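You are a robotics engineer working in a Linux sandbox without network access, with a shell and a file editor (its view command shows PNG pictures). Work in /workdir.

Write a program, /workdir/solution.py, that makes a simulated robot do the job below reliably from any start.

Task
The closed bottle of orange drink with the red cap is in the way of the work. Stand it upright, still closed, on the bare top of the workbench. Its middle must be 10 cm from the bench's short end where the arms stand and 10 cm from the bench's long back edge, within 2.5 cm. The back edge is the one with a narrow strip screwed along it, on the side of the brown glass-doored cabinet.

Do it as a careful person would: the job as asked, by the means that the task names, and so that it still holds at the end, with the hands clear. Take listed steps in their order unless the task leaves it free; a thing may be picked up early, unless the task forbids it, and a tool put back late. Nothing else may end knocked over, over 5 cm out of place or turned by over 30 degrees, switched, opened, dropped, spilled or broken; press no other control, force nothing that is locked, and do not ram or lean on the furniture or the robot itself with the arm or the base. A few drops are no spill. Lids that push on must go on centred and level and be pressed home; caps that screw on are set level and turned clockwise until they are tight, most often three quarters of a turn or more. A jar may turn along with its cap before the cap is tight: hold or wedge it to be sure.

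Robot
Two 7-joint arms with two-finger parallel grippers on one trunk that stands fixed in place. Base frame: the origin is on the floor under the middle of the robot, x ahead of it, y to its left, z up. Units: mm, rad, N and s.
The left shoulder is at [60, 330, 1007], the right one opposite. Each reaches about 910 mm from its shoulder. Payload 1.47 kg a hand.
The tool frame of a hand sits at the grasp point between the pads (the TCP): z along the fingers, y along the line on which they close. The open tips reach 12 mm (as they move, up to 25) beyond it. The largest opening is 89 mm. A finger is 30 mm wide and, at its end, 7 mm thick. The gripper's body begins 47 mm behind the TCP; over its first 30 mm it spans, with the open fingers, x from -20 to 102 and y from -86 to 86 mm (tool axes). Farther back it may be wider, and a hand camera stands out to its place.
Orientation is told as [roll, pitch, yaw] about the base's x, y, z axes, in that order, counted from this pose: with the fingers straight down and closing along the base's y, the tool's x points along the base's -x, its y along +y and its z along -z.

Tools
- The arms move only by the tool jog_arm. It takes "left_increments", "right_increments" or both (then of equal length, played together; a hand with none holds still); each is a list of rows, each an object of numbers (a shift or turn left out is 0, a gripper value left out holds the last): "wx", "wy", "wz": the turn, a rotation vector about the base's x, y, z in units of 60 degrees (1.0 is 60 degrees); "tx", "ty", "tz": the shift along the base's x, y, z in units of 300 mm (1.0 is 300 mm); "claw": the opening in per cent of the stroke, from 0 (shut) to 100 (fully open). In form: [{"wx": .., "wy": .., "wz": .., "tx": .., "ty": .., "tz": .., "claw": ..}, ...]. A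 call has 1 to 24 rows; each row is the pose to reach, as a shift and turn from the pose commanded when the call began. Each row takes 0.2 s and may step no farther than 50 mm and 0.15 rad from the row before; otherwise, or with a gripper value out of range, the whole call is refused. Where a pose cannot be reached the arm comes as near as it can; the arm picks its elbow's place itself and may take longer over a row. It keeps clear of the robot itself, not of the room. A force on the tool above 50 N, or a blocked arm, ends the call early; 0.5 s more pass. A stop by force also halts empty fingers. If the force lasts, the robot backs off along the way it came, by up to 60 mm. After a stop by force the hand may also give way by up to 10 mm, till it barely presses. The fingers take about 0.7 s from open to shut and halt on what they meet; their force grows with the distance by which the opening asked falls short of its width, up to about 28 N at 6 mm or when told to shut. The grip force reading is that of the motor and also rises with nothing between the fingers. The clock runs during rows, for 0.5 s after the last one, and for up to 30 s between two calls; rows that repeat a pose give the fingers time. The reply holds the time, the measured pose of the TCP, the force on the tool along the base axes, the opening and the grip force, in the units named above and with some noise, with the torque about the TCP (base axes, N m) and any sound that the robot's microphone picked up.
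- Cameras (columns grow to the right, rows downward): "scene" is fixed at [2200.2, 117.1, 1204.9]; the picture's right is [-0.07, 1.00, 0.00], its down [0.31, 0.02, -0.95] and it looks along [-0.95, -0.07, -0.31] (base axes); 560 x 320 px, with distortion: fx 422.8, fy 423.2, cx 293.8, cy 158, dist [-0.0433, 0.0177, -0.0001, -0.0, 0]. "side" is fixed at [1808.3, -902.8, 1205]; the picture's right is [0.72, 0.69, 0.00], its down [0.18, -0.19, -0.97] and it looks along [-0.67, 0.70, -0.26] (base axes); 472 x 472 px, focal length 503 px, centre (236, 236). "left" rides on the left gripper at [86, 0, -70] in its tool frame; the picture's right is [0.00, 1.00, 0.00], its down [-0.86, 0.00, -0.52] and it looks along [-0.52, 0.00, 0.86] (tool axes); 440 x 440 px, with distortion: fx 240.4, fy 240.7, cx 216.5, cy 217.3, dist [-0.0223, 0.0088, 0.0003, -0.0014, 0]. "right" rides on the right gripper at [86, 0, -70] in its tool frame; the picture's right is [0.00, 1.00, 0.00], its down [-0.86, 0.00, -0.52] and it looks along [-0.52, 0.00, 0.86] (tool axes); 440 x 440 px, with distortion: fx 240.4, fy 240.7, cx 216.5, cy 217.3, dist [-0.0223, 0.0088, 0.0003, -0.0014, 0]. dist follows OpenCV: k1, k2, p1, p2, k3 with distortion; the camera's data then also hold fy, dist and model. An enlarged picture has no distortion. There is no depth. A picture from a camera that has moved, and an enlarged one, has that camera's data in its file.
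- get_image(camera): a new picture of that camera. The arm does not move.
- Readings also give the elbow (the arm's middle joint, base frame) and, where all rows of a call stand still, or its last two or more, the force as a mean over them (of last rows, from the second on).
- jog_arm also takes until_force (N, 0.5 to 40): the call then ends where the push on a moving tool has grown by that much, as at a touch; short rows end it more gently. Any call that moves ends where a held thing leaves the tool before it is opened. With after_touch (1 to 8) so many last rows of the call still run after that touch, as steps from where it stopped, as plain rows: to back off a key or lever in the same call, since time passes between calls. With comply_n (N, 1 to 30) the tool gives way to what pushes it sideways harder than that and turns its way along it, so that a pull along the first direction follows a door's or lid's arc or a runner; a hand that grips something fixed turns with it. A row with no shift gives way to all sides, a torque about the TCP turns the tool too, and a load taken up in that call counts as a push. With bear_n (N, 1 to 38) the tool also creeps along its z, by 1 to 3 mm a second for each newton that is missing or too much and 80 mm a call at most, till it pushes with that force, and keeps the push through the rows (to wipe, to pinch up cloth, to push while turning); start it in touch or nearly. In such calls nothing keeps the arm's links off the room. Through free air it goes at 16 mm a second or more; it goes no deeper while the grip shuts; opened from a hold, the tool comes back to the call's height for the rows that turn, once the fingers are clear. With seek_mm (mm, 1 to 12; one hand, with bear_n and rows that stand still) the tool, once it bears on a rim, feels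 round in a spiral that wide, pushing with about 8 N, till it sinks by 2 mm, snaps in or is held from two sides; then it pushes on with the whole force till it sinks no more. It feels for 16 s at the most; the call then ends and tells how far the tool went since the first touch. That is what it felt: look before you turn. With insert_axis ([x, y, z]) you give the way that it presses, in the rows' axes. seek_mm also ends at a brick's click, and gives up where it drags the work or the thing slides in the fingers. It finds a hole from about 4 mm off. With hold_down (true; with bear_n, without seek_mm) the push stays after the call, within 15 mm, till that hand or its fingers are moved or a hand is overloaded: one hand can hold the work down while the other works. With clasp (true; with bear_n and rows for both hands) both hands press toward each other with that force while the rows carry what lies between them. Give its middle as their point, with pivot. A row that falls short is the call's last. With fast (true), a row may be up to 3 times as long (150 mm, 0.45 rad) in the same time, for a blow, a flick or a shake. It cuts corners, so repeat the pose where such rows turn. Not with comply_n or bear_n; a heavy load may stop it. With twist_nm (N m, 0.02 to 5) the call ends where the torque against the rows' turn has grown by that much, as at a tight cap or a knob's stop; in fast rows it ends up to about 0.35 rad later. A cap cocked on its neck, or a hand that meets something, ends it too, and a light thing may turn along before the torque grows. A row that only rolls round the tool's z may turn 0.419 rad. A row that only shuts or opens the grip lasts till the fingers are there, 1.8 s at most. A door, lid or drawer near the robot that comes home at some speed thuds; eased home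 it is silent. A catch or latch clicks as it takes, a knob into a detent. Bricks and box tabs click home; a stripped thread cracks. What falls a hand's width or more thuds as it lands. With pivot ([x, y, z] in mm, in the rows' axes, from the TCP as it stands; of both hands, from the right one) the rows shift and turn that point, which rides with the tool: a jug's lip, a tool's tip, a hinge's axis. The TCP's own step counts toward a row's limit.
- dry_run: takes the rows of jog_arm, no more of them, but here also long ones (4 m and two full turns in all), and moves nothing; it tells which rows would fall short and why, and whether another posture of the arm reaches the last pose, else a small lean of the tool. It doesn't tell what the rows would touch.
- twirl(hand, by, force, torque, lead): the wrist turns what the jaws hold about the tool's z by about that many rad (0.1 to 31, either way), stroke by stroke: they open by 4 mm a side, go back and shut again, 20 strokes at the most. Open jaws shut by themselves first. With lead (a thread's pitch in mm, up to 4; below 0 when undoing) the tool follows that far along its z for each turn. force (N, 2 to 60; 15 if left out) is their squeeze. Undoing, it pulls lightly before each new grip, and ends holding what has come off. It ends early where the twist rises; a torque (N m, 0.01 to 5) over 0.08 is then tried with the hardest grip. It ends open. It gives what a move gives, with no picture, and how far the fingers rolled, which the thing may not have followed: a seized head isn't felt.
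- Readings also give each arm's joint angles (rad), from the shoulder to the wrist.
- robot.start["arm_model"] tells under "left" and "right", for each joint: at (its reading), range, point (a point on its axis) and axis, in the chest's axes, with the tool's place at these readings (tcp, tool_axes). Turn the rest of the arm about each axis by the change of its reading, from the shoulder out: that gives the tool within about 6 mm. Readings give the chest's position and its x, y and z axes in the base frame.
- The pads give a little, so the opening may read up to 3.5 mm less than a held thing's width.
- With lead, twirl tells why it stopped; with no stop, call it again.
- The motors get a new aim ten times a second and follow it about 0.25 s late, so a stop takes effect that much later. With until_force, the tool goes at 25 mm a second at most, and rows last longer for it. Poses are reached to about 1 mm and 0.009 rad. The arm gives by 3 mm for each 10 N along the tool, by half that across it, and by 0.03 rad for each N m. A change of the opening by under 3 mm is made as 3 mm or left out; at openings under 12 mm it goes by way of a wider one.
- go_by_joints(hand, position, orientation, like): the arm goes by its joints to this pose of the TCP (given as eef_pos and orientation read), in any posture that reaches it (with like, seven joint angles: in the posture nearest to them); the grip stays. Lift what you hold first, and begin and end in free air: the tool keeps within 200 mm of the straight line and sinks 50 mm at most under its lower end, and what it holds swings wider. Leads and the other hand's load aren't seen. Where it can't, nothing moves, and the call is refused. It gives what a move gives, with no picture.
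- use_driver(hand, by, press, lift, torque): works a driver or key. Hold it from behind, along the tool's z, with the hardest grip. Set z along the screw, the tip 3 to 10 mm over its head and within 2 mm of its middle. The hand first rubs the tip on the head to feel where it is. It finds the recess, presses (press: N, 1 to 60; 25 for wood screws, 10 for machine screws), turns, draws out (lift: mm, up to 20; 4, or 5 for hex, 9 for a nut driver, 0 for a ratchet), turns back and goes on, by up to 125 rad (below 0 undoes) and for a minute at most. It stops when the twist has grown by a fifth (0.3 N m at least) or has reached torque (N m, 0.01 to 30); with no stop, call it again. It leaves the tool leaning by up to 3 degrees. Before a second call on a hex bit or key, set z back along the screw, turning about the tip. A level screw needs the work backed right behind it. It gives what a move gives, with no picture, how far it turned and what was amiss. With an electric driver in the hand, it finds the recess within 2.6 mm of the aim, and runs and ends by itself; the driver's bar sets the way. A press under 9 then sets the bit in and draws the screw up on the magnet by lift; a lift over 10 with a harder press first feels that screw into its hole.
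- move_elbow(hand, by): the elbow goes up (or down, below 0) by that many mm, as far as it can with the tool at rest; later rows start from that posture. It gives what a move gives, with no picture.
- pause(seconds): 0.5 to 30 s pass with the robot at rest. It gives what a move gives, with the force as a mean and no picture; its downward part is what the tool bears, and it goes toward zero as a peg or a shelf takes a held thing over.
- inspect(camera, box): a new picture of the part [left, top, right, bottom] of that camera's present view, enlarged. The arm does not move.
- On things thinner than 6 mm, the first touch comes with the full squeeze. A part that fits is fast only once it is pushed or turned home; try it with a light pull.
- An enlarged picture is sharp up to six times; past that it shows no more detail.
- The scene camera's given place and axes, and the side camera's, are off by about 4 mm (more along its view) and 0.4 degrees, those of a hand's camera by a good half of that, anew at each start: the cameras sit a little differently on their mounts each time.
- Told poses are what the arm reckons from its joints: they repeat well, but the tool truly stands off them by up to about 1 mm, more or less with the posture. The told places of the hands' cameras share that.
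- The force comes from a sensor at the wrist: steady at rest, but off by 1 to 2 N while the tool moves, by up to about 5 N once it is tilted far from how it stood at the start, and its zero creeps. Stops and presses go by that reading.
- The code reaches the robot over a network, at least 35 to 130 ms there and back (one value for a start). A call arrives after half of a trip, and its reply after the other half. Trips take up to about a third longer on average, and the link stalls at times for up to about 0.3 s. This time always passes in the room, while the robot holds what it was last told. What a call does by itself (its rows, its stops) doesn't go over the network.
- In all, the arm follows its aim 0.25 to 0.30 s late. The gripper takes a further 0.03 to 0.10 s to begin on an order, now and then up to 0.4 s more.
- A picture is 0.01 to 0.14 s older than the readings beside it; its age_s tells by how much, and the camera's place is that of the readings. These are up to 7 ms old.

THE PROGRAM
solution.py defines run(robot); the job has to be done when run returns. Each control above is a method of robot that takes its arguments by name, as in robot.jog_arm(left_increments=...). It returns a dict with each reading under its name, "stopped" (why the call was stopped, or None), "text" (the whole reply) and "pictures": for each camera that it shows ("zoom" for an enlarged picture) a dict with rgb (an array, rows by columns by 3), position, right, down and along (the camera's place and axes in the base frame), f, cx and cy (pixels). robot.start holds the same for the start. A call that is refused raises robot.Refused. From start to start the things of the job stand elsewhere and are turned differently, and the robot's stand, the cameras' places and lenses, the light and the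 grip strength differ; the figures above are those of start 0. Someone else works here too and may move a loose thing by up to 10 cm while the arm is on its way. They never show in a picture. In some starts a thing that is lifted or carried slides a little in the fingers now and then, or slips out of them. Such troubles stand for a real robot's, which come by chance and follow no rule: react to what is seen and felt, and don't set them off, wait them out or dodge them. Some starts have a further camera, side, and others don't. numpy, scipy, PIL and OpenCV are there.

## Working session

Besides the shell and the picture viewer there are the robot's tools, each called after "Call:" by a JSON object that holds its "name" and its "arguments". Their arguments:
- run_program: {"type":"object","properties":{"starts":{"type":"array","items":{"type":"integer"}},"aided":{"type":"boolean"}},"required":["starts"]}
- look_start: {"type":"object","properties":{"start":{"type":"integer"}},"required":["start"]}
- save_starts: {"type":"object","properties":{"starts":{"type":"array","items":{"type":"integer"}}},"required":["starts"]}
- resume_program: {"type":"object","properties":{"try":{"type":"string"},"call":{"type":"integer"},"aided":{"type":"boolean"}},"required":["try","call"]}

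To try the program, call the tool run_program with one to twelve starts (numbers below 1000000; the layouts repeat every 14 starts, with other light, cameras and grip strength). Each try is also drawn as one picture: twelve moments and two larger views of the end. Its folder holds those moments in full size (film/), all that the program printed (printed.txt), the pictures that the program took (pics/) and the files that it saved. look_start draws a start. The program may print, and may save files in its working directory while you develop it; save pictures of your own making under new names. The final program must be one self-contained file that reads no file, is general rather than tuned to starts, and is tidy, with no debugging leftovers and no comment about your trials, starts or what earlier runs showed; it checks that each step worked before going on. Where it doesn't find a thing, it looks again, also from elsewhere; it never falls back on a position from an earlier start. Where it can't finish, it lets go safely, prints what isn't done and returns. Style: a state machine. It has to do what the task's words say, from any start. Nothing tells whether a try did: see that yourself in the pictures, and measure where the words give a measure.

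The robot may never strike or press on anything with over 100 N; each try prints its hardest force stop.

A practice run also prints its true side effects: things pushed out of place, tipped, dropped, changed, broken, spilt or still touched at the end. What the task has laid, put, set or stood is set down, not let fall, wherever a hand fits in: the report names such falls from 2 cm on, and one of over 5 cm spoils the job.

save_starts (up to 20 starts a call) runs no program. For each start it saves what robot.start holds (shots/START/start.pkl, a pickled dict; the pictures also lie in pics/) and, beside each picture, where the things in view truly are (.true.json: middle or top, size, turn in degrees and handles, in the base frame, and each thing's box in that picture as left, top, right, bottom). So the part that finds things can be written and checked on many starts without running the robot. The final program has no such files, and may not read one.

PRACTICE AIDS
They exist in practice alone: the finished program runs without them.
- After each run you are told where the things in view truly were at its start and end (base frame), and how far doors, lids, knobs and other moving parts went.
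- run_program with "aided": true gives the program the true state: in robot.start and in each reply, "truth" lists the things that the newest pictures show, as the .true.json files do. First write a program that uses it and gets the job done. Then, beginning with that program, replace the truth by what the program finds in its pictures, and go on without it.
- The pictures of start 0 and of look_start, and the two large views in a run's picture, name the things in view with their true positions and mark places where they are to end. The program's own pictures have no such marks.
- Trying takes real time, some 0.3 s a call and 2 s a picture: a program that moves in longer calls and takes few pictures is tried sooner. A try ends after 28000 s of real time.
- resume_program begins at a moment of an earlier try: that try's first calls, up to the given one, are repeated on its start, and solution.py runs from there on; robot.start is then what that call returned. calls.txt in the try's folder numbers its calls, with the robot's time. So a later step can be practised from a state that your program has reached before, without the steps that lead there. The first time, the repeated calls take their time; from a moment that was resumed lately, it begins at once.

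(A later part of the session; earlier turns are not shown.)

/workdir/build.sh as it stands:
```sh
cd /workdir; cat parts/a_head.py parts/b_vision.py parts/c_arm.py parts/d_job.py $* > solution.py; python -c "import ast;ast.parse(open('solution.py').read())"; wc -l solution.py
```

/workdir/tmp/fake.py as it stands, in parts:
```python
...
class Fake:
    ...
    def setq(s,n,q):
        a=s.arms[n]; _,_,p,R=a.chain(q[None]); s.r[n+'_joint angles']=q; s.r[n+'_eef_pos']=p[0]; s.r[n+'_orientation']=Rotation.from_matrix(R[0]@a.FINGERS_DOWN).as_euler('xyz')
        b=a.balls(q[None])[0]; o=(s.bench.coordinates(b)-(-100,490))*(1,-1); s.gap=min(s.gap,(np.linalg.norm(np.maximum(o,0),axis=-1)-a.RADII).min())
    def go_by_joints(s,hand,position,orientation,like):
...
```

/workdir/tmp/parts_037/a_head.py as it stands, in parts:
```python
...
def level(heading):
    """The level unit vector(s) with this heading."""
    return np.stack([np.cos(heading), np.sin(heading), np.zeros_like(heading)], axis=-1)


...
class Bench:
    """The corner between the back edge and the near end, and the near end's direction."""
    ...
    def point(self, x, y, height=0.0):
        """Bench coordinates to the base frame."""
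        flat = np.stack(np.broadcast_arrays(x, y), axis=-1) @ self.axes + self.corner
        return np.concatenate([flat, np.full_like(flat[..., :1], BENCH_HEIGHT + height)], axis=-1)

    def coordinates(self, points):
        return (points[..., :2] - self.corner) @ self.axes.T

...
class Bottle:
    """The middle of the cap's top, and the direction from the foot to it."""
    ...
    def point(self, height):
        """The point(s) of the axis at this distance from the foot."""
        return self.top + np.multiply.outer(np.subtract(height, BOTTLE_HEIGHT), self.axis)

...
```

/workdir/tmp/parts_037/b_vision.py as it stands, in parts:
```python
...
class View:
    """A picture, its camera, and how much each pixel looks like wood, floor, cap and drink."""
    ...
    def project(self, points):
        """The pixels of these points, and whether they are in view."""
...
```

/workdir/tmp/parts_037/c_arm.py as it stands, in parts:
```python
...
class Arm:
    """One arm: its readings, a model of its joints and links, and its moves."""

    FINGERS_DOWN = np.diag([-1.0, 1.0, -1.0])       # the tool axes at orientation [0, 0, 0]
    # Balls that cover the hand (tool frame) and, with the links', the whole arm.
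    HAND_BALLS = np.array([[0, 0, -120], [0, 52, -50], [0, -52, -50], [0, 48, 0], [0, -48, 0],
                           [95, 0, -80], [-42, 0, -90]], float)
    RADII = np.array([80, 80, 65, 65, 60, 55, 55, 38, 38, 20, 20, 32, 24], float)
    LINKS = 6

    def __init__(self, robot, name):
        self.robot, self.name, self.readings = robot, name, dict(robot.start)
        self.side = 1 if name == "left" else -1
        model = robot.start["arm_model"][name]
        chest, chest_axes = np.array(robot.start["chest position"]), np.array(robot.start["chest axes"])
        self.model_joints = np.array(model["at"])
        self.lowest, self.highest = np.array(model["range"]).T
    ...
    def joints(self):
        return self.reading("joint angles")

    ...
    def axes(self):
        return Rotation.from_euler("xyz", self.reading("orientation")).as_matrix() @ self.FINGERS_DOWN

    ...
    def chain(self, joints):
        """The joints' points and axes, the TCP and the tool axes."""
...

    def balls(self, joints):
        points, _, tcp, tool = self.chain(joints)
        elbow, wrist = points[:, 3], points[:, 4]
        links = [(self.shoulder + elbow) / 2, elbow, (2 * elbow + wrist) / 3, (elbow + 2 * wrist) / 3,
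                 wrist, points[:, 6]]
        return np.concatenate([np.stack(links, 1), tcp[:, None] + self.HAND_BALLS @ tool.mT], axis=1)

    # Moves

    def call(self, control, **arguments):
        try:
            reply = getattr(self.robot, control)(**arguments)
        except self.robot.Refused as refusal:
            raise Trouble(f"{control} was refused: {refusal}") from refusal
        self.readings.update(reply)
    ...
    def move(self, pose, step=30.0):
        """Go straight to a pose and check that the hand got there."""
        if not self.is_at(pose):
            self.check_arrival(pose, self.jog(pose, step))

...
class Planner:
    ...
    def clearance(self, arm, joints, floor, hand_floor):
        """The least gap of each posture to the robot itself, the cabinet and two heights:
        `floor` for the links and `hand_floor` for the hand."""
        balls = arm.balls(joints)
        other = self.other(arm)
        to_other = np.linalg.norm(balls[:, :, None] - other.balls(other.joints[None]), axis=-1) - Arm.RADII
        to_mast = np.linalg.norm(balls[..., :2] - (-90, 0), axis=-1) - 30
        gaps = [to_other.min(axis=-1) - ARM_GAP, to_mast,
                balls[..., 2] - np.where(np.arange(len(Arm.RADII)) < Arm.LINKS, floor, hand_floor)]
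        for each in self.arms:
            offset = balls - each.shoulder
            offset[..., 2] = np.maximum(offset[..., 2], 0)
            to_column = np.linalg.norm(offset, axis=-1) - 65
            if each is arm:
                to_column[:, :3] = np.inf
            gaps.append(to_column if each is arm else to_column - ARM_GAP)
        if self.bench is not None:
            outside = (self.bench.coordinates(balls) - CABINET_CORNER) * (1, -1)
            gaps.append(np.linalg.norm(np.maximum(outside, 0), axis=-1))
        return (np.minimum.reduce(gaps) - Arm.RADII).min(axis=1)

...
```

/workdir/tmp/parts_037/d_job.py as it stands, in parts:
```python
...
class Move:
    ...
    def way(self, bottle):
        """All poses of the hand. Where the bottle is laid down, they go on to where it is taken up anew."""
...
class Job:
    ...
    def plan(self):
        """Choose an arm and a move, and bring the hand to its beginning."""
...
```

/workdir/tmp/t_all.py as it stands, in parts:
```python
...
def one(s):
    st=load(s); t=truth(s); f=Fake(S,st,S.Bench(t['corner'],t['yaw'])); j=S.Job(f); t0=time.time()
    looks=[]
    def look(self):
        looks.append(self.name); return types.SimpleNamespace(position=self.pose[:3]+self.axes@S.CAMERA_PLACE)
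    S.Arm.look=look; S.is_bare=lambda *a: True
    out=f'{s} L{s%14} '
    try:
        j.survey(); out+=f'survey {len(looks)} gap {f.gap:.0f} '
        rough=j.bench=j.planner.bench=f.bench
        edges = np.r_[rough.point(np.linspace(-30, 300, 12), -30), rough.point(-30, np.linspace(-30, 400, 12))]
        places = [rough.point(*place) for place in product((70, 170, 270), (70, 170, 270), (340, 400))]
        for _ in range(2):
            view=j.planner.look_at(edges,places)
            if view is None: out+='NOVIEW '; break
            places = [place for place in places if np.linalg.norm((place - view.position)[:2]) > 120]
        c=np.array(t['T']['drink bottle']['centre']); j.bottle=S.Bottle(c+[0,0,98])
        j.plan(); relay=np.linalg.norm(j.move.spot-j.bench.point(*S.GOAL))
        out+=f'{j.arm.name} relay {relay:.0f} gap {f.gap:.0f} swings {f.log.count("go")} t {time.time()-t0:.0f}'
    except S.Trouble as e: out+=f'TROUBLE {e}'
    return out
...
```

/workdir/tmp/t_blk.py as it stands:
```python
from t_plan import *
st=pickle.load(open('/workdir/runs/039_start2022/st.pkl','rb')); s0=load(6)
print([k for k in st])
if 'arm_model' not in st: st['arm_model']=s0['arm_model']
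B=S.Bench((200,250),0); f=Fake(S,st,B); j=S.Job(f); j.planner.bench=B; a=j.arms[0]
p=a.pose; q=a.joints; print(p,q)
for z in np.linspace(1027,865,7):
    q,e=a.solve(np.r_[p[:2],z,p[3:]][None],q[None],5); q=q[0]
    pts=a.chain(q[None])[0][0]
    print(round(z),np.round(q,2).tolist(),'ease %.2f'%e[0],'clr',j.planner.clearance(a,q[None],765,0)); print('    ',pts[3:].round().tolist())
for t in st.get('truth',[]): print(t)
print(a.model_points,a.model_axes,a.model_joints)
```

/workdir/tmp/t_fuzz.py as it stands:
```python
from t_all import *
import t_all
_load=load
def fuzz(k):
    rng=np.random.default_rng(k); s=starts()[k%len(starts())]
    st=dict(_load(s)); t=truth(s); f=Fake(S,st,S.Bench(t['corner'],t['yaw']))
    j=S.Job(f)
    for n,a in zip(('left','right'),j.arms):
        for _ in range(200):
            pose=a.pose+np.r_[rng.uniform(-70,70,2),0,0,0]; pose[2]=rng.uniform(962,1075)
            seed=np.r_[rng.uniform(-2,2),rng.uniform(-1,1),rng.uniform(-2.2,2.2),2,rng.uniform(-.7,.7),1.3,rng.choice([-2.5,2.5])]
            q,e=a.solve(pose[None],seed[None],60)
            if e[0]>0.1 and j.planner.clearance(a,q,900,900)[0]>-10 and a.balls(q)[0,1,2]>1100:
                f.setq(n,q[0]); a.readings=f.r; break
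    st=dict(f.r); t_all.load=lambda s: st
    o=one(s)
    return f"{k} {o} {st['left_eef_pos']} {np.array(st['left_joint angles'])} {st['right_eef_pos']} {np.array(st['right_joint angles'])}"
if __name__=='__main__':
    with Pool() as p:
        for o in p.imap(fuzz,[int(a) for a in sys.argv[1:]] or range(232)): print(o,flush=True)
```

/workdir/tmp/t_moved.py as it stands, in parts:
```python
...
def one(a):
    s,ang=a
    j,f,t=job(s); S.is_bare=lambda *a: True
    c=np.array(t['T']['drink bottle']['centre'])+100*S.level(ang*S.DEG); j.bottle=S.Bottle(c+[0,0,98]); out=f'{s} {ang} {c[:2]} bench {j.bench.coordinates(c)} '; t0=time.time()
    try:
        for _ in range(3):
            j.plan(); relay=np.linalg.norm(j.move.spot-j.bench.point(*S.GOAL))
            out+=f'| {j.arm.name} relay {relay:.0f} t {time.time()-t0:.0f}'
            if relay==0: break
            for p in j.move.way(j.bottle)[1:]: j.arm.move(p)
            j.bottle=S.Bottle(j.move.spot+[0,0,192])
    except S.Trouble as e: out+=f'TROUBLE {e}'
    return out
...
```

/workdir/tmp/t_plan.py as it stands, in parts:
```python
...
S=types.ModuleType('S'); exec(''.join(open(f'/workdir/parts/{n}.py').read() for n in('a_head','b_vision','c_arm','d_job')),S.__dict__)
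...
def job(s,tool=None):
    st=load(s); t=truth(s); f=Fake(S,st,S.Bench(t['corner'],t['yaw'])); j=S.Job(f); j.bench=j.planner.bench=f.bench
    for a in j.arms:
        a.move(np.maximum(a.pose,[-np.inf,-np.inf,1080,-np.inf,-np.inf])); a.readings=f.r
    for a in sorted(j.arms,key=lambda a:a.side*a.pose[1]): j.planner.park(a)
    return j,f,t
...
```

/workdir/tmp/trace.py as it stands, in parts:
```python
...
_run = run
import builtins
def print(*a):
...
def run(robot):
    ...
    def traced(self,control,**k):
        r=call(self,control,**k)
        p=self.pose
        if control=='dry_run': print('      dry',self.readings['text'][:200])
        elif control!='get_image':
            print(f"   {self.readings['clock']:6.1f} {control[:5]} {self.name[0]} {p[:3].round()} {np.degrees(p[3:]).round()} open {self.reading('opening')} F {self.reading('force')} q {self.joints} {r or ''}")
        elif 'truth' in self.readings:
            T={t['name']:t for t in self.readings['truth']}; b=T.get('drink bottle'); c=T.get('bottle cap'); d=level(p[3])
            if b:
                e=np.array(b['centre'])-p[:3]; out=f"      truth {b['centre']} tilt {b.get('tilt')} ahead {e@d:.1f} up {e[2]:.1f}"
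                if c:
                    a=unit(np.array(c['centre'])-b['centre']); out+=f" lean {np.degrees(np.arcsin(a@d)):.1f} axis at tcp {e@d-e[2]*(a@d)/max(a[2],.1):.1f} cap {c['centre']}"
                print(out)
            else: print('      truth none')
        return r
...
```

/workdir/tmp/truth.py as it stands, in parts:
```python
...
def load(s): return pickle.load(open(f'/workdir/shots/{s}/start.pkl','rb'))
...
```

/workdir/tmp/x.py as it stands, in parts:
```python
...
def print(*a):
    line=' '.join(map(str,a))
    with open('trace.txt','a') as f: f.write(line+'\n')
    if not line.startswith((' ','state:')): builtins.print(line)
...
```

View /workdir/tmp/cover.png

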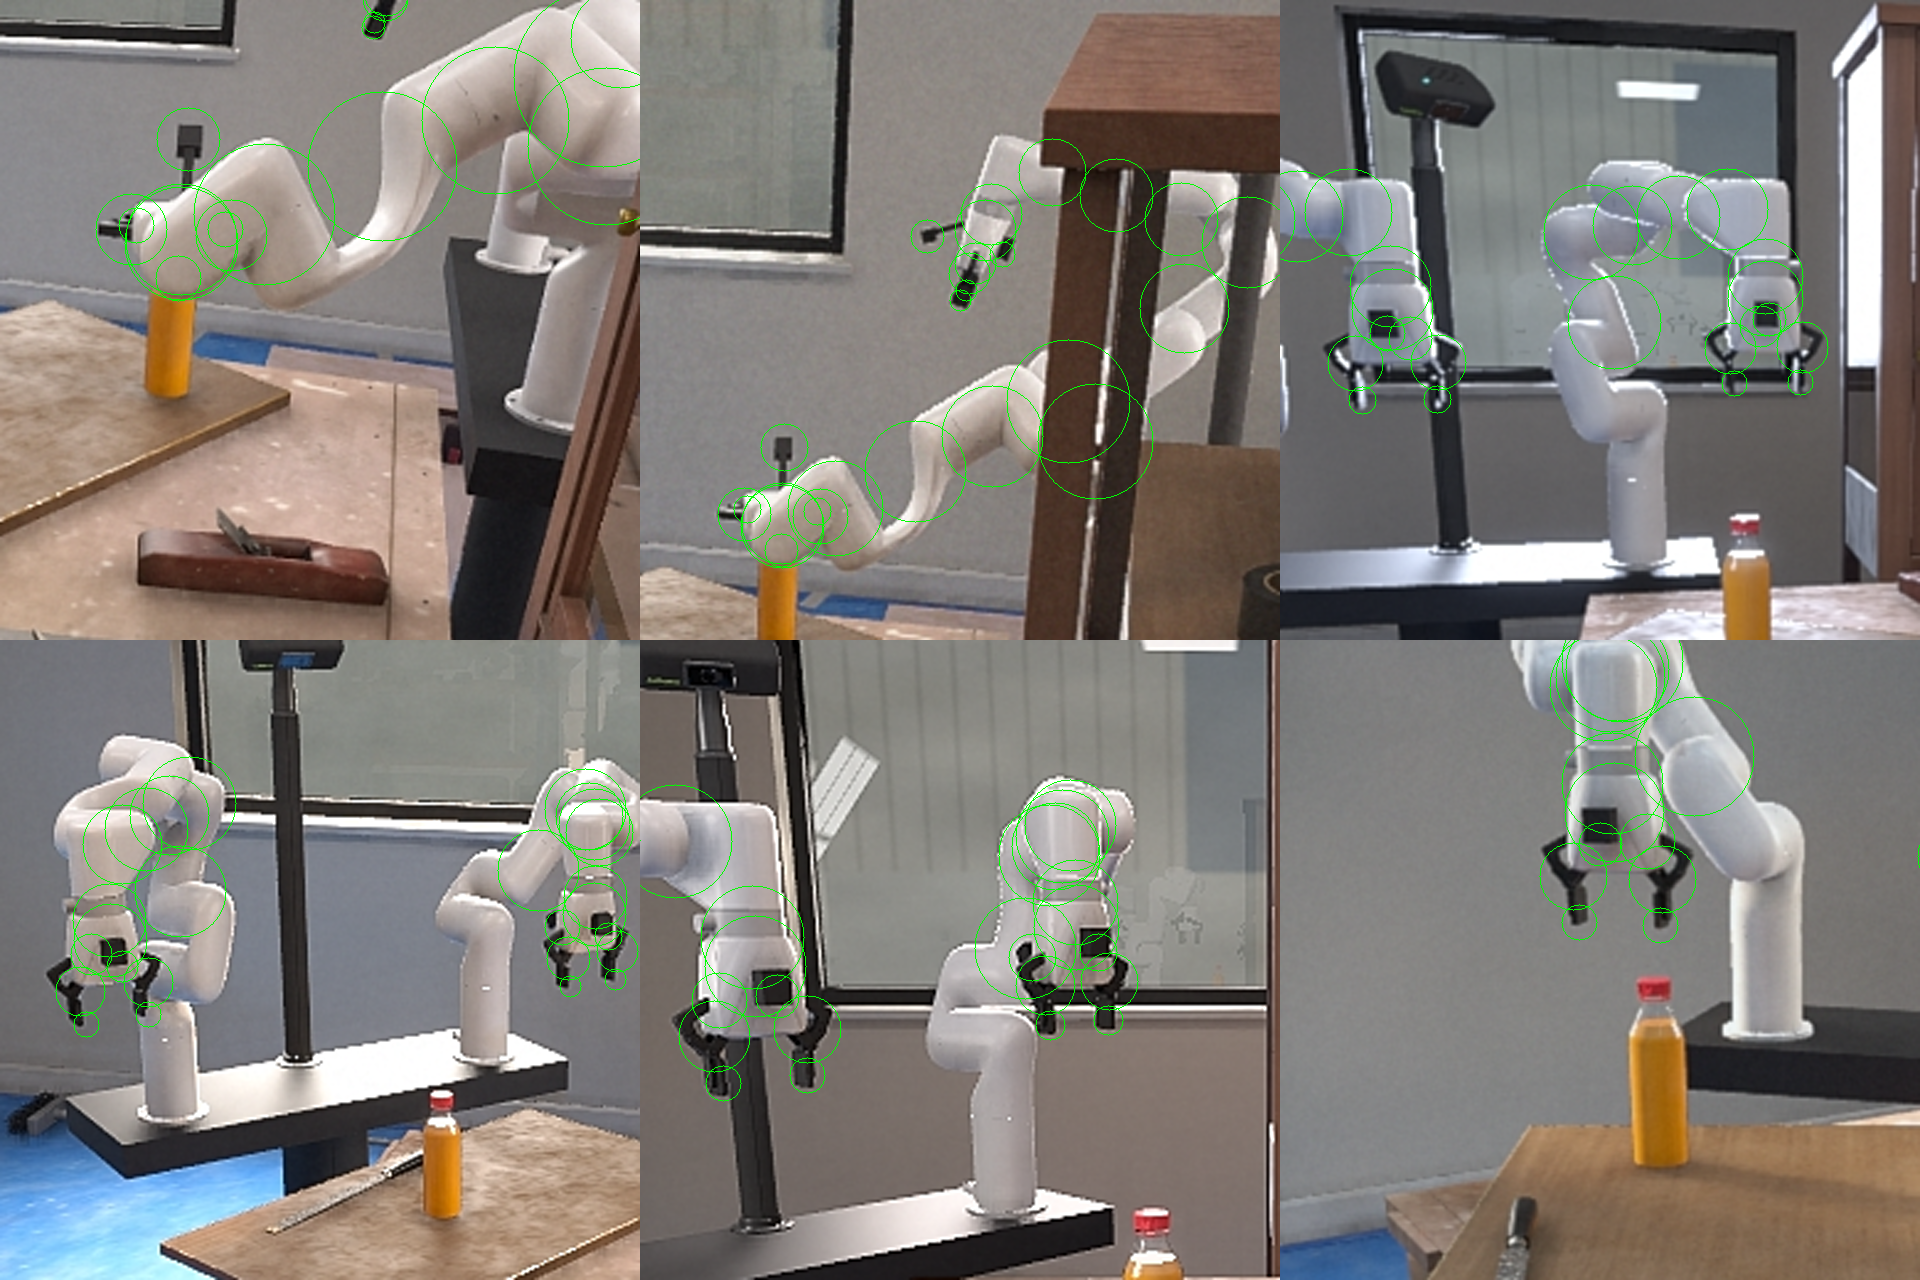

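```bash
cd /workdir/tmp && cat > t_cover2.py <<'E'
from t_plan import *
def balls(a):
    P,A,_,_=a.chain(a.joints[None]); P,A=P[0],A[0]
    knee=P[4]+((P[3]-P[4])@A[4])*A[4]
    out=[]
    for sg,col in ((1,(0,0,255)),(-1,(255,0,0))):
        out+=[(P[1]+sg*70*A[1],15,col),(P[3]+sg*70*A[3],15,col),(knee+sg*70*A[3],15,col),(P[5]+sg*60*A[5],15,col)]
    out+=[(p,8,(0,255,0)) for p in (*P,knee)]
    return out
def draw(st,cam,box,arms=('left','right'),P=None,balls=balls):
    f=Fake(S,st,S.Bench((0,0),0)); v=S.View(P or st['pictures'][cam],False); x0,y0,w=box; k=640/w
    rgb=np.array((P or st['pictures'][cam])['rgb'])[y0:y0+w,x0:x0+w,::-1]
    im=np.zeros((640,640,3),np.uint8); r=cv2.resize(rgb.copy(),None,fx=k,fy=k,interpolation=cv2.INTER_CUBIC); im[:r.shape[0],:r.shape[1]]=r[:640,:640]
    for n in arms:
        for b,R,col in balls(f.arms[n]):
            p=v.project(b)[0]; d=(b-v.position)@v.axes[2]; cv2.circle(im,tuple(((p+.5-(x0,y0))*k).astype(int).tolist()),int(R*v.focal[0]/d*k),col,1 if R>20 else 2)
    return im
def sheet(balls):
    st=pickle.load(open('/workdir/runs/038_start2022/st.pkl','rb')); k=dict(balls=balls)
    ims=[draw(st,'scene',(320,0,240),P=pic('/workdir/runs/038_start2022/pics/072_scene.png'),**k),draw(load(11),'side',(220,40,200),**k),
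         draw(load(6),'side',(70,50,190),**k),draw(load(11),'side',(40,40,200),**k),draw(load(0),'side',(60,20,200),**k),draw(load(12),'side',(0,0,260),**k)]
    cv2.imwrite('cover.png',np.vstack([np.hstack(ims[:3]),np.hstack(ims[3:6])]))
if __name__=='__main__': sheet(balls)
E
python t_cover2.py
```

```text
(no output)
```

View /workdir/tmp/cover.png

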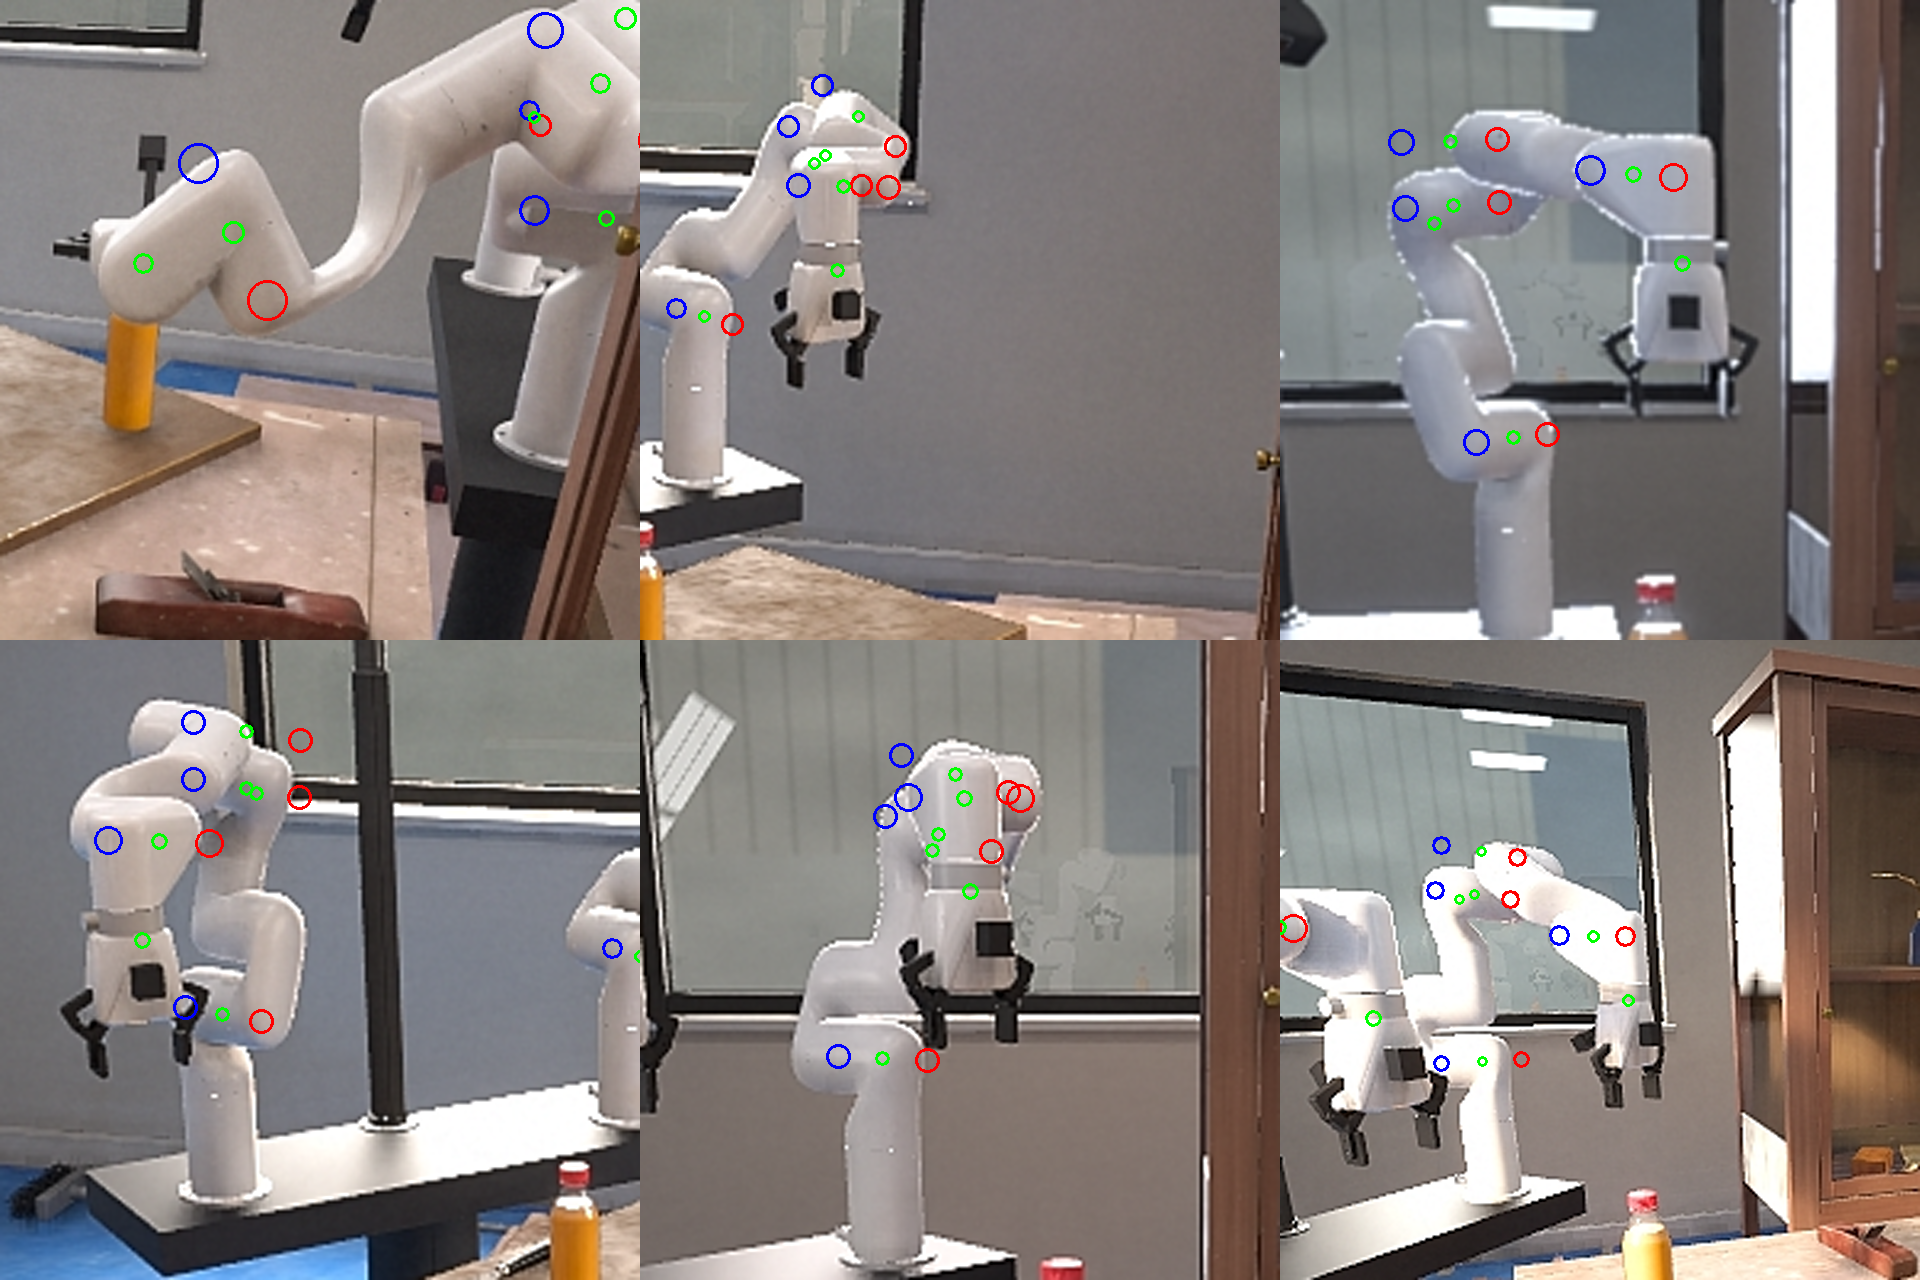

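```bash
cd /workdir && python - <<'E'
p='parts/c_arm.py'; s=open(p).read()
old=s[s.index("    def balls(self, joints):"):s.index("    # Moves")]
new='''    def balls(self, joints):
        """The middles of the balls. The forearm begins beside the elbow, and the housings of the shoulder,
        the elbow and the wrist stand out along their axes."""
        points, axes, tcp, tool = self.chain(joints)
        elbow, wrist, flange = points[:, 3], points[:, 4], points[:, 6]
        bend = wrist + axes[:, 4] * np.vecdot(elbow - wrist, axes[:, 4])[:, None]
        at_shoulder, at_elbow, at_wrist = self.side * axes[:, 1::2].swapaxes(0, 1)
        links = [(3 * self.shoulder + elbow) / 4 - 75 * at_shoulder, (2 * self.shoulder + 3 * elbow) / 5,
                 (elbow + points[:, 2]) / 2, (elbow + bend) / 2 + 85 * at_elbow,
                 (4 * bend + wrist) / 5 + 25 * at_elbow, (bend + wrist) / 2, (bend + 3 * wrist) / 4 + 45 * at_wrist,
                 wrist + 55 * at_wrist, wrist - 10 * at_wrist, flange - 85 * tool[..., 2], flange]
        return np.concatenate([np.stack(links, 1), tcp[:, None] + self.HAND_BALLS @ tool.mT], axis=1)

'''
s=s.replace(old,new)
s=s.replace("RADII = np.array([80, 80, 65, 65, 60, 55, 55, 38, 38, 20, 20, 32, 24], float)\n    LINKS = 6","RADII = np.array([85, 85, 75, 80, 70, 60, 55, 52, 55, 55, 55, 55, 38, 38, 20, 20, 32, 24], float)\n    LINKS = len(RADII) - len(HAND_BALLS)")
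s=s.replace("to_column[:, :3] = np.inf","to_column[:, :5] = np.inf")
open(p,'w').write(s)
E
cd tmp; cat > t_cover3.py <<'E'
from t_cover2 import *
def bl(a): return [(b,r,(0,200,0)) for b,r in zip(a.balls(a.joints[None])[0],a.RADII)]
st=pickle.load(open('/workdir/runs/038_start2022/st.pkl','rb'))
ims=[draw(st,'scene',(320,0,240),arms=('left',),P=pic('/workdir/runs/038_start2022/pics/072_scene.png'),balls=bl)]
for s,n in ((6,'left'),(11,'right'),(11,'left'),(12,'left'),(8,'right'),(34,'right'),(39,'right'),(403,'right')):
    st=load(s); v=S.View(st['pictures']['side'],False); a=S.Arm(types.SimpleNamespace(start=st),n); px=v.project(a.balls(a.joints[None])[0])[0]
    w=int(np.ptp(px,axis=0).max()+90); c=(px.max(0)+px.min(0))/2; x0,y0=np.clip(c-w/2,0,v.size-w).astype(int)
    ims.append(draw(st,'side',(x0,y0,w),arms=(n,),balls=bl))
cv2.imwrite('cover.png',cv2.resize(np.vstack([np.hstack(ims[k:k+3]) for k in (0,3,6)]),None,fx=.85,fy=.85,interpolation=cv2.INTER_AREA))
E
python t_cover3.py; python -c "import numpy; print(numpy.__version__)"
```

```text
2.3.5
```

View /workdir/tmp/cover.png

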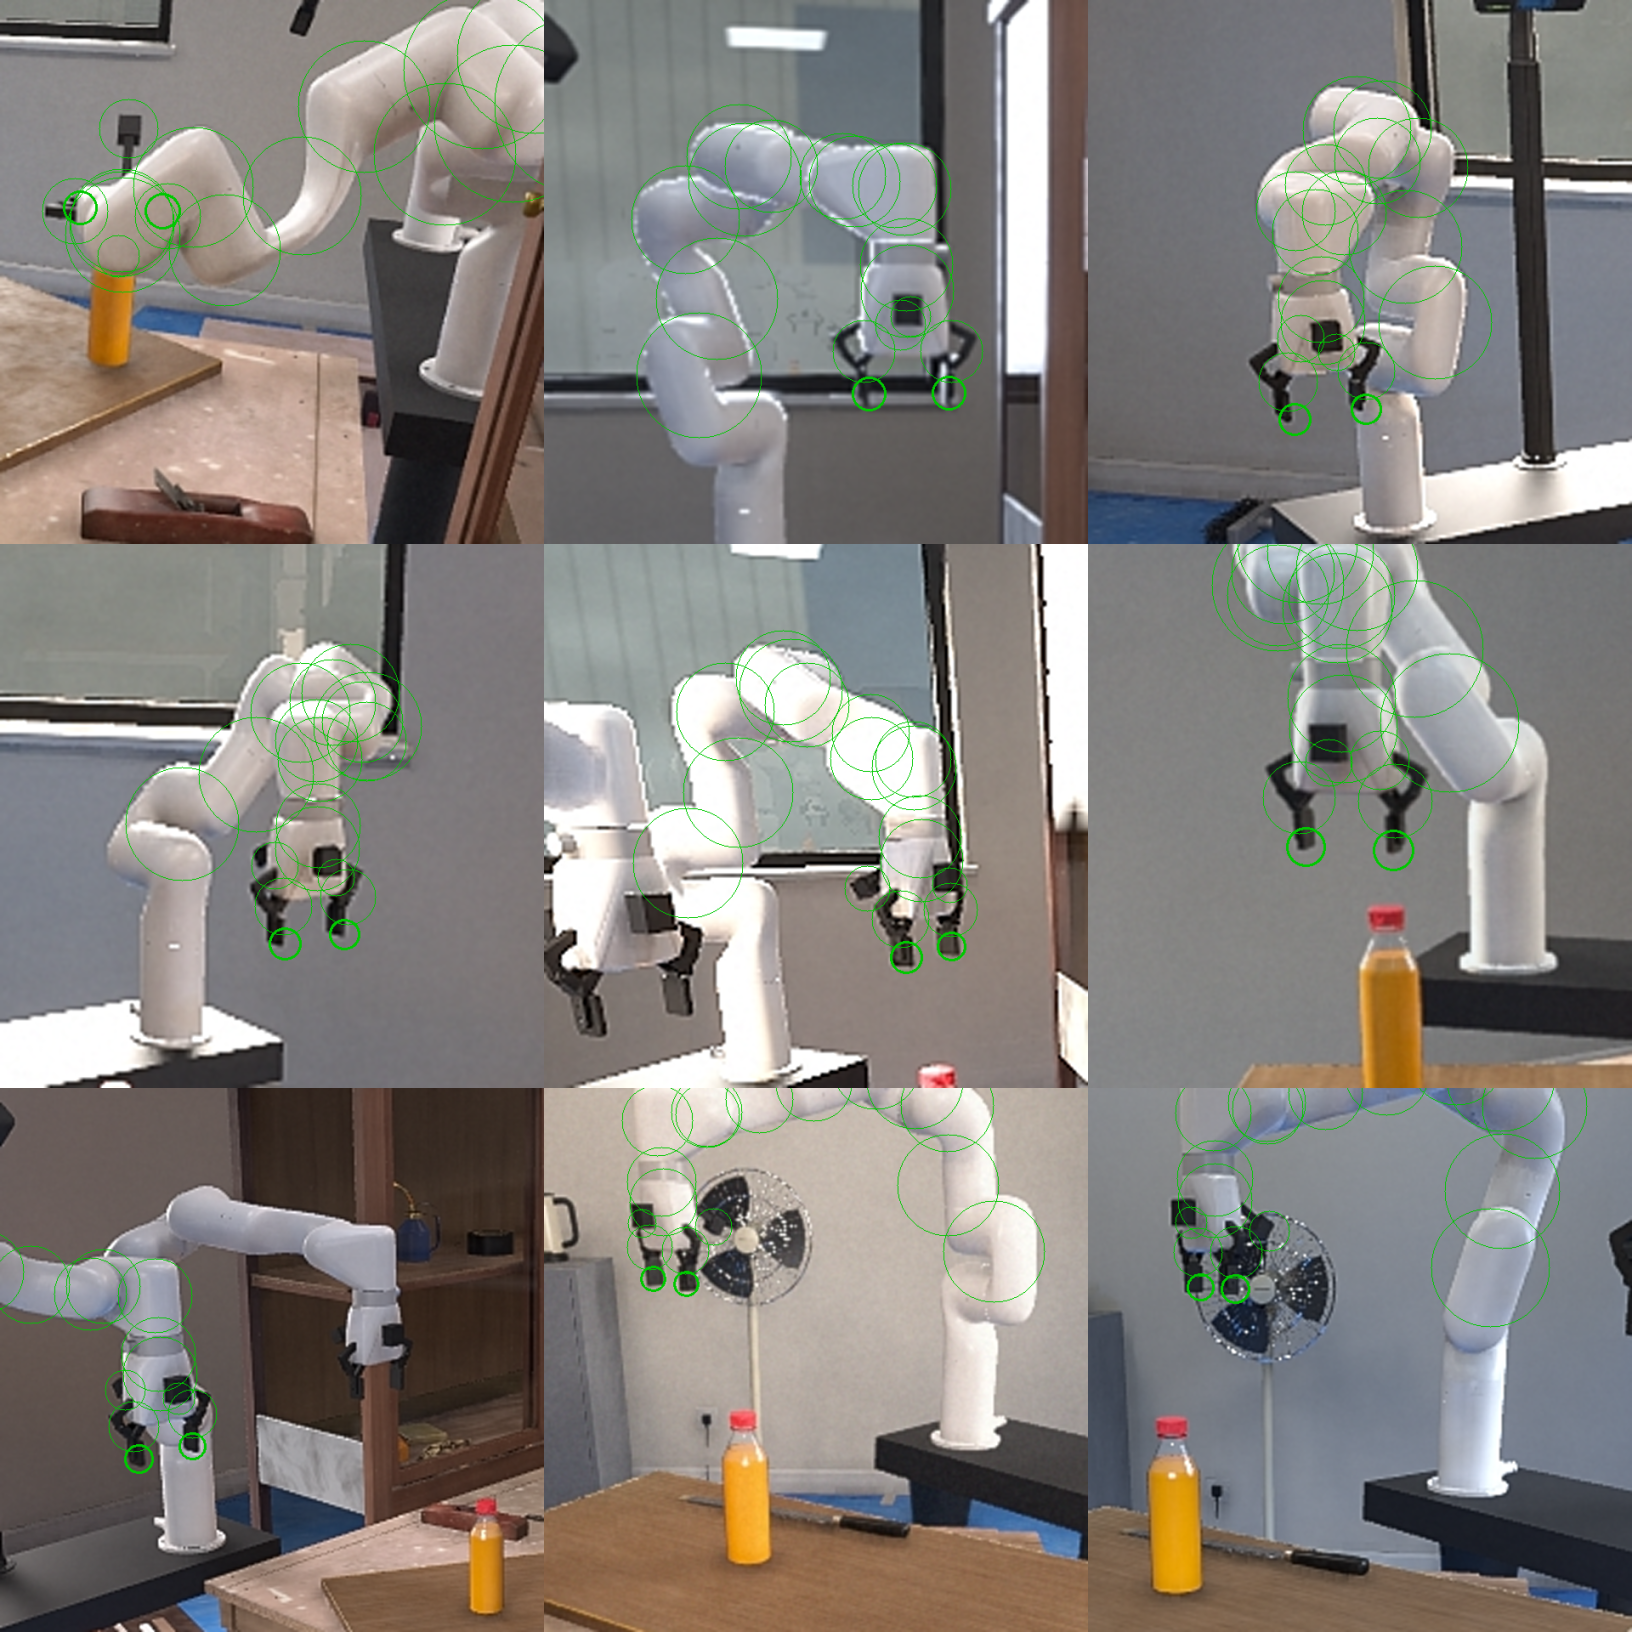

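```bash
cd /workdir && sed -i 's/^CABINET_CORNER = .*/CABINET_CORNER = (-50.0, 450.0)     # with room for its knob and for errors/' parts/a_head.py && cd tmp && python t_blk.py | grep ease && python - <<'E'
s=open('fake.py').read()
s=s.replace("(-100,490)","(-80,487)").replace("s.gap=min(s.gap,","s.low=min(s.low,(b[:,2]-a.RADII)[:a.LINKS].min()-720); s.gap=min(s.gap,")
open('fake.py','w').write(s)
s=open('t_all.py').read()
s=s.replace("        out+=f'{j.arm.name} relay {relay:.0f} gap {f.gap:.0f}","        for p in j.move.way(j.bottle)[1:]: j.arm.move(p)\n        out+=f'{j.arm.name} relay {relay:.0f} head {np.degrees([j.move.heading,j.move.last_heading]).round()} low {f.low:.0f} gap {f.gap:.0f}")
open('t_all.py','w').write(s)
E
time OMP_NUM_THREADS=1 python t_all.py > t_all.out; head -34 t_all.out; grep -E "TROUBLE|NOVIEW|survey [0-3]|relay [1-9]" t_all.out; awk '{for(i=1;i<NF;i++){if($i=="low")l=$(i+1); if($i=="gap")g=$(i+1)}; print l,g}' t_all.out | sort -n | sed -n '1,3p'; awk '{for(i=1;i<NF;i++){if($i=="gap")g=$(i+1)}; print g,$1,$2}' t_all.out | sort -n | head -3
```

```text
1027 [-1.47, 0.85, 0.88, 1.42, 0.61, 1.8, -2.02] ease 1.84 clr [-33.4]
1000 [-1.46, 0.88, 0.86, 1.44, 0.58, 1.77, -2.06] ease 1.88 clr [-36.9]
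973 [-1.45, 0.92, 0.84, 1.45, 0.56, 1.74, -2.1] ease 1.90 clr [-39.4]
946 [-1.43, 0.95, 0.81, 1.46, 0.53, 1.72, -2.13] ease 1.91 clr [-40.5]
919 [-1.42, 1.0, 0.79, 1.45, 0.51, 1.7, -2.16] ease 1.91 clr [-39.8]
892 [-1.4, 1.04, 0.77, 1.44, 0.48, 1.67, -2.19] ease 1.89 clr [-43.4]
865 [-1.39, 1.09, 0.75, 1.43, 0.46, 1.66, -2.22] ease 1.86 clr [-46.5]
0 L0 survey 4 gap 155 right relay 0 head [ 47. 123.] low 75 gap 124 swings 12 t 2
1 L1 survey 4 gap 212 right relay 0 head [ 47. 108.] low 75 gap 174 swings 12 t 2
2 L2 survey 4 gap 164 right relay 0 head [ 47. 123.] low 75 gap 124 swings 12 t 2
3 L3 survey 4 gap 164 right relay 0 head [ 44. 123.] low 75 gap 124 swings 11 t 2
4 L4 survey 4 gap 181 left relay 0 head [20. 46.] low 75 gap 181 swings 11 t 2
5 L5 survey 4 gap 202 right relay 0 head [ 54. 102.] low 75 gap 173 swings 12 t 2
6 L6 survey 4 gap 215 left relay 0 head [72. 95.] low 75 gap 203 swings 12 t 2
7 L7 survey 4 gap 202 right relay 0 head [ 49. 102.] low 75 gap 173 swings 12 t 2
8 L8 survey 4 gap 164 right relay 0 head [ 52. 123.] low 75 gap 124 swings 13 t 2
9 L9 survey 4 gap 138 left relay 0 head [26. 25.] low 75 gap 138 swings 11 t 2
10 L10 survey 4 gap 212 right relay 0 head [ 54. 123.] low 75 gap 174 swings 12 t 2
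11 L11 survey 4 gap 738 left relay 0 head [-7. 52.] low 75 gap 358 swings 10 t 2
12 L12 survey 4 gap 212 right relay 0 head [ 64. 118.] low 75 gap 212 swings 12 t 2
13 L13 survey 4 gap 138 left relay 0 head [-54. -95.] low 75 gap 81 swings 11 t 2
14 L0 survey 4 gap 164 right relay 0 head [ 47. 123.] low 75 gap 124 swings 12 t 2
15 L1 survey 4 gap 212 right relay 0 head [ 47. 108.] low 75 gap 174 swings 12 t 2
16 L2 survey 4 gap 164 right relay 0 head [ 47. 123.] low 75 gap 124 swings 12 t 2
17 L3 survey 4 gap 164 right relay 0 head [ 44. 123.] low 75 gap 124 swings 12 t 2
18 L4 survey 4 gap 260 left relay 0 head [20. 46.] low 75 gap 254 swings 11 t 2
19 L5 survey 4 gap 202 right relay 0 head [ 54. 102.] low 75 gap 173 swings 12 t 2
20 L6 survey 4 gap 263 left relay 0 head [72. 95.] low 75 gap 210 swings 13 t 2
21 L7 survey 4 gap 202 right relay 0 head [ 49. 102.] low 75 gap 173 swings 12 t 2
22 L8 survey 4 gap 164 right relay 0 head [ 52. 123.] low 75 gap 124 swings 12 t 2
23 L9 survey 4 gap 124 left relay 0 head [-49. -95.] low 75 gap 67 swings 11 t 2
24 L10 survey 4 gap 212 right relay 0 head [ 54. 123.] low 75 gap 174 swings 12 t 2
25 L11 survey 4 gap 741 left relay 0 head [-7. 52.] low 75 gap 358 swings 10 t 2
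26 L12 survey 4 gap 242 right relay 0 head [ 64. 118.] low 75 gap 210 swings 12 t 2
27 L13 survey 4 gap 190 left relay 0 head [21. 25.] low 75 gap 190 swings 11 t 2
34 L6 survey 4 gap 246 left relay 0 head [72. 95.] low 75 gap 203 swings 12 t 2
39 L11 survey 4 gap 739 left relay 0 head [-7. 52.] low 75 gap 358 swings 10 t 2
48 L6 survey 4 gap 259 left relay 0 head [72. 95.] low 75 gap 210 swings 13 t 2
53 L11 survey 4 gap 738 left relay 0 head [-7. 52.] low 75 gap 358 swings 10 t 2
62 L6 survey 4 gap 252 left relay 0 head [72. 95.] low 75 gap 210 swings 13 t 2
67 L11 survey 4 gap 741 left relay 0 head [-7. 52.] low 75 gap 358 swings 10 t 2
75 124
75 124
75 124
67 23 L9
67 429 L9
67 471 L9
real	1m38.087s
user	3m11.375s
sys	0m1.842s
```

```bash
cd /workdir/tmp && cat > t_moved.py <<'E'
from t_plan import *
from multiprocessing import Pool
def one(a):
    s,ang=a
    j,f,t=job(s); S.is_bare=lambda *a: True; f.gap=1e9
    c=np.array(t['T']['drink bottle']['centre']); g=j.bench.point(*S.GOAL)+[0,0,94]
    if isinstance(ang,int): c=c+100*S.level(ang*S.DEG)
    else:
        j.bottle=S.Bottle(c+[0,0,98]); j.plan(); c=np.r_[(c+(g-c)*ang)[:2],832 if ang<.7 else 814]
    j.bottle=S.Bottle(c+[0,0,98]); out=f'{s} {ang} {c[:2]} bench {j.bench.coordinates(c)} '; t0=time.time()
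    try:
        for _ in range(3):
            j.plan(); relay=np.linalg.norm(j.move.spot-j.bench.point(*S.GOAL))
            for p in j.move.way(j.bottle)[1:]: j.arm.move(p)
            out+=f'| {j.arm.name} relay {relay:.0f} t {time.time()-t0:.0f} low {f.low:.0f} gap {f.gap:.0f}'
            if relay==0: break
            j.bottle=S.Bottle(j.move.spot+[0,0,192])
    except S.Trouble as e: out+=f'TROUBLE {e}'
    return out
if __name__=='__main__':
    with Pool() as p:
        for o in p.imap(one,[(s,a) for s in range(14) for a in (*range(0,360,45),.2,.4,.6,.8,.95)]): print(o,flush=True)
E
time OMP_NUM_THREADS=1 python t_moved.py > t_moved.out; grep -c "" t_moved.out; grep -vE "^[^|]*\| \w+ relay 0 " t_moved.out; grep gap t_moved.out | awk '{print $NF,$(NF-2),$1,$2}' | sort -n | head -5;  grep gap t_moved.out | awk '{print $(NF-2),$1,$2}' | sort -n | head -3
```

```text
182
0 0 [975. -82.] bench [597.9 431.6] TROUBLE no arm can take the bottle toward its place
0 45 [945.7 -11.3] bench [527.2 460.9] TROUBLE no arm can take the bottle toward its place
0 315 [ 945.7 -152.7] bench [627.2 360.9] TROUBLE no arm can take the bottle toward its place
9 0 [922.  70.] bench [452.2 451.4] TROUBLE no arm can take the bottle toward its place
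9 315 [892.7  -0.7] bench [481.5 380.7] TROUBLE no arm can take the bottle toward its place
11 315 [ 769.7 -224.7] bench [614.9 503.3] | right relay 256 t 1 low 75 gap 482| left relay 0 t 2 low 75 gap 389
49 75 9 135
54 75 13 0.4
55 75 9 0.6
58 75 0 0.8
59 75 0 0.95
52 11 0
75 0 0.2
75 0 0.4
real	2m8.039s
user	4m2.653s
sys	0m9.021s
```

```bash
cd /workdir/tmp; time OMP_NUM_THREADS=1 python t_fuzz.py > t_fuzz.out; grep -c "" t_fuzz.out; grep -E "TROUBLE|NOVIEW|survey [0-3]" t_fuzz.out | cut -c1-250;  awk '{for(i=1;i<NF;i++){if($i=="gap")g=$(i+1)}; print g,$1,$2,$3}' t_fuzz.out | sort -n | head -5
```

```text
232
21 0 0 L0
31 16 16 L2
35 68 434 L0
49 216 468 L6
67 105 471 L9
real	3m43.662s
user	7m16.977s
sys	0m4.013s
```

```bash
cd /workdir && python - <<'E'
s=open('tmp/trace.py').read()
s=s.replace("        p=self.pose\n","        p=self.pose\n        for l in self.readings['text'].splitlines():\n            if re.search('leant|thud|sound|heard|scrap|knock',l): print('NOTE',control,self.readings['clock'],l)\n",1).replace("import builtins","import builtins,re")
open('tmp/trace.py','w').write(s)
E
sh build.sh tmp/trace.py
```

```text
1099 solution.py
```

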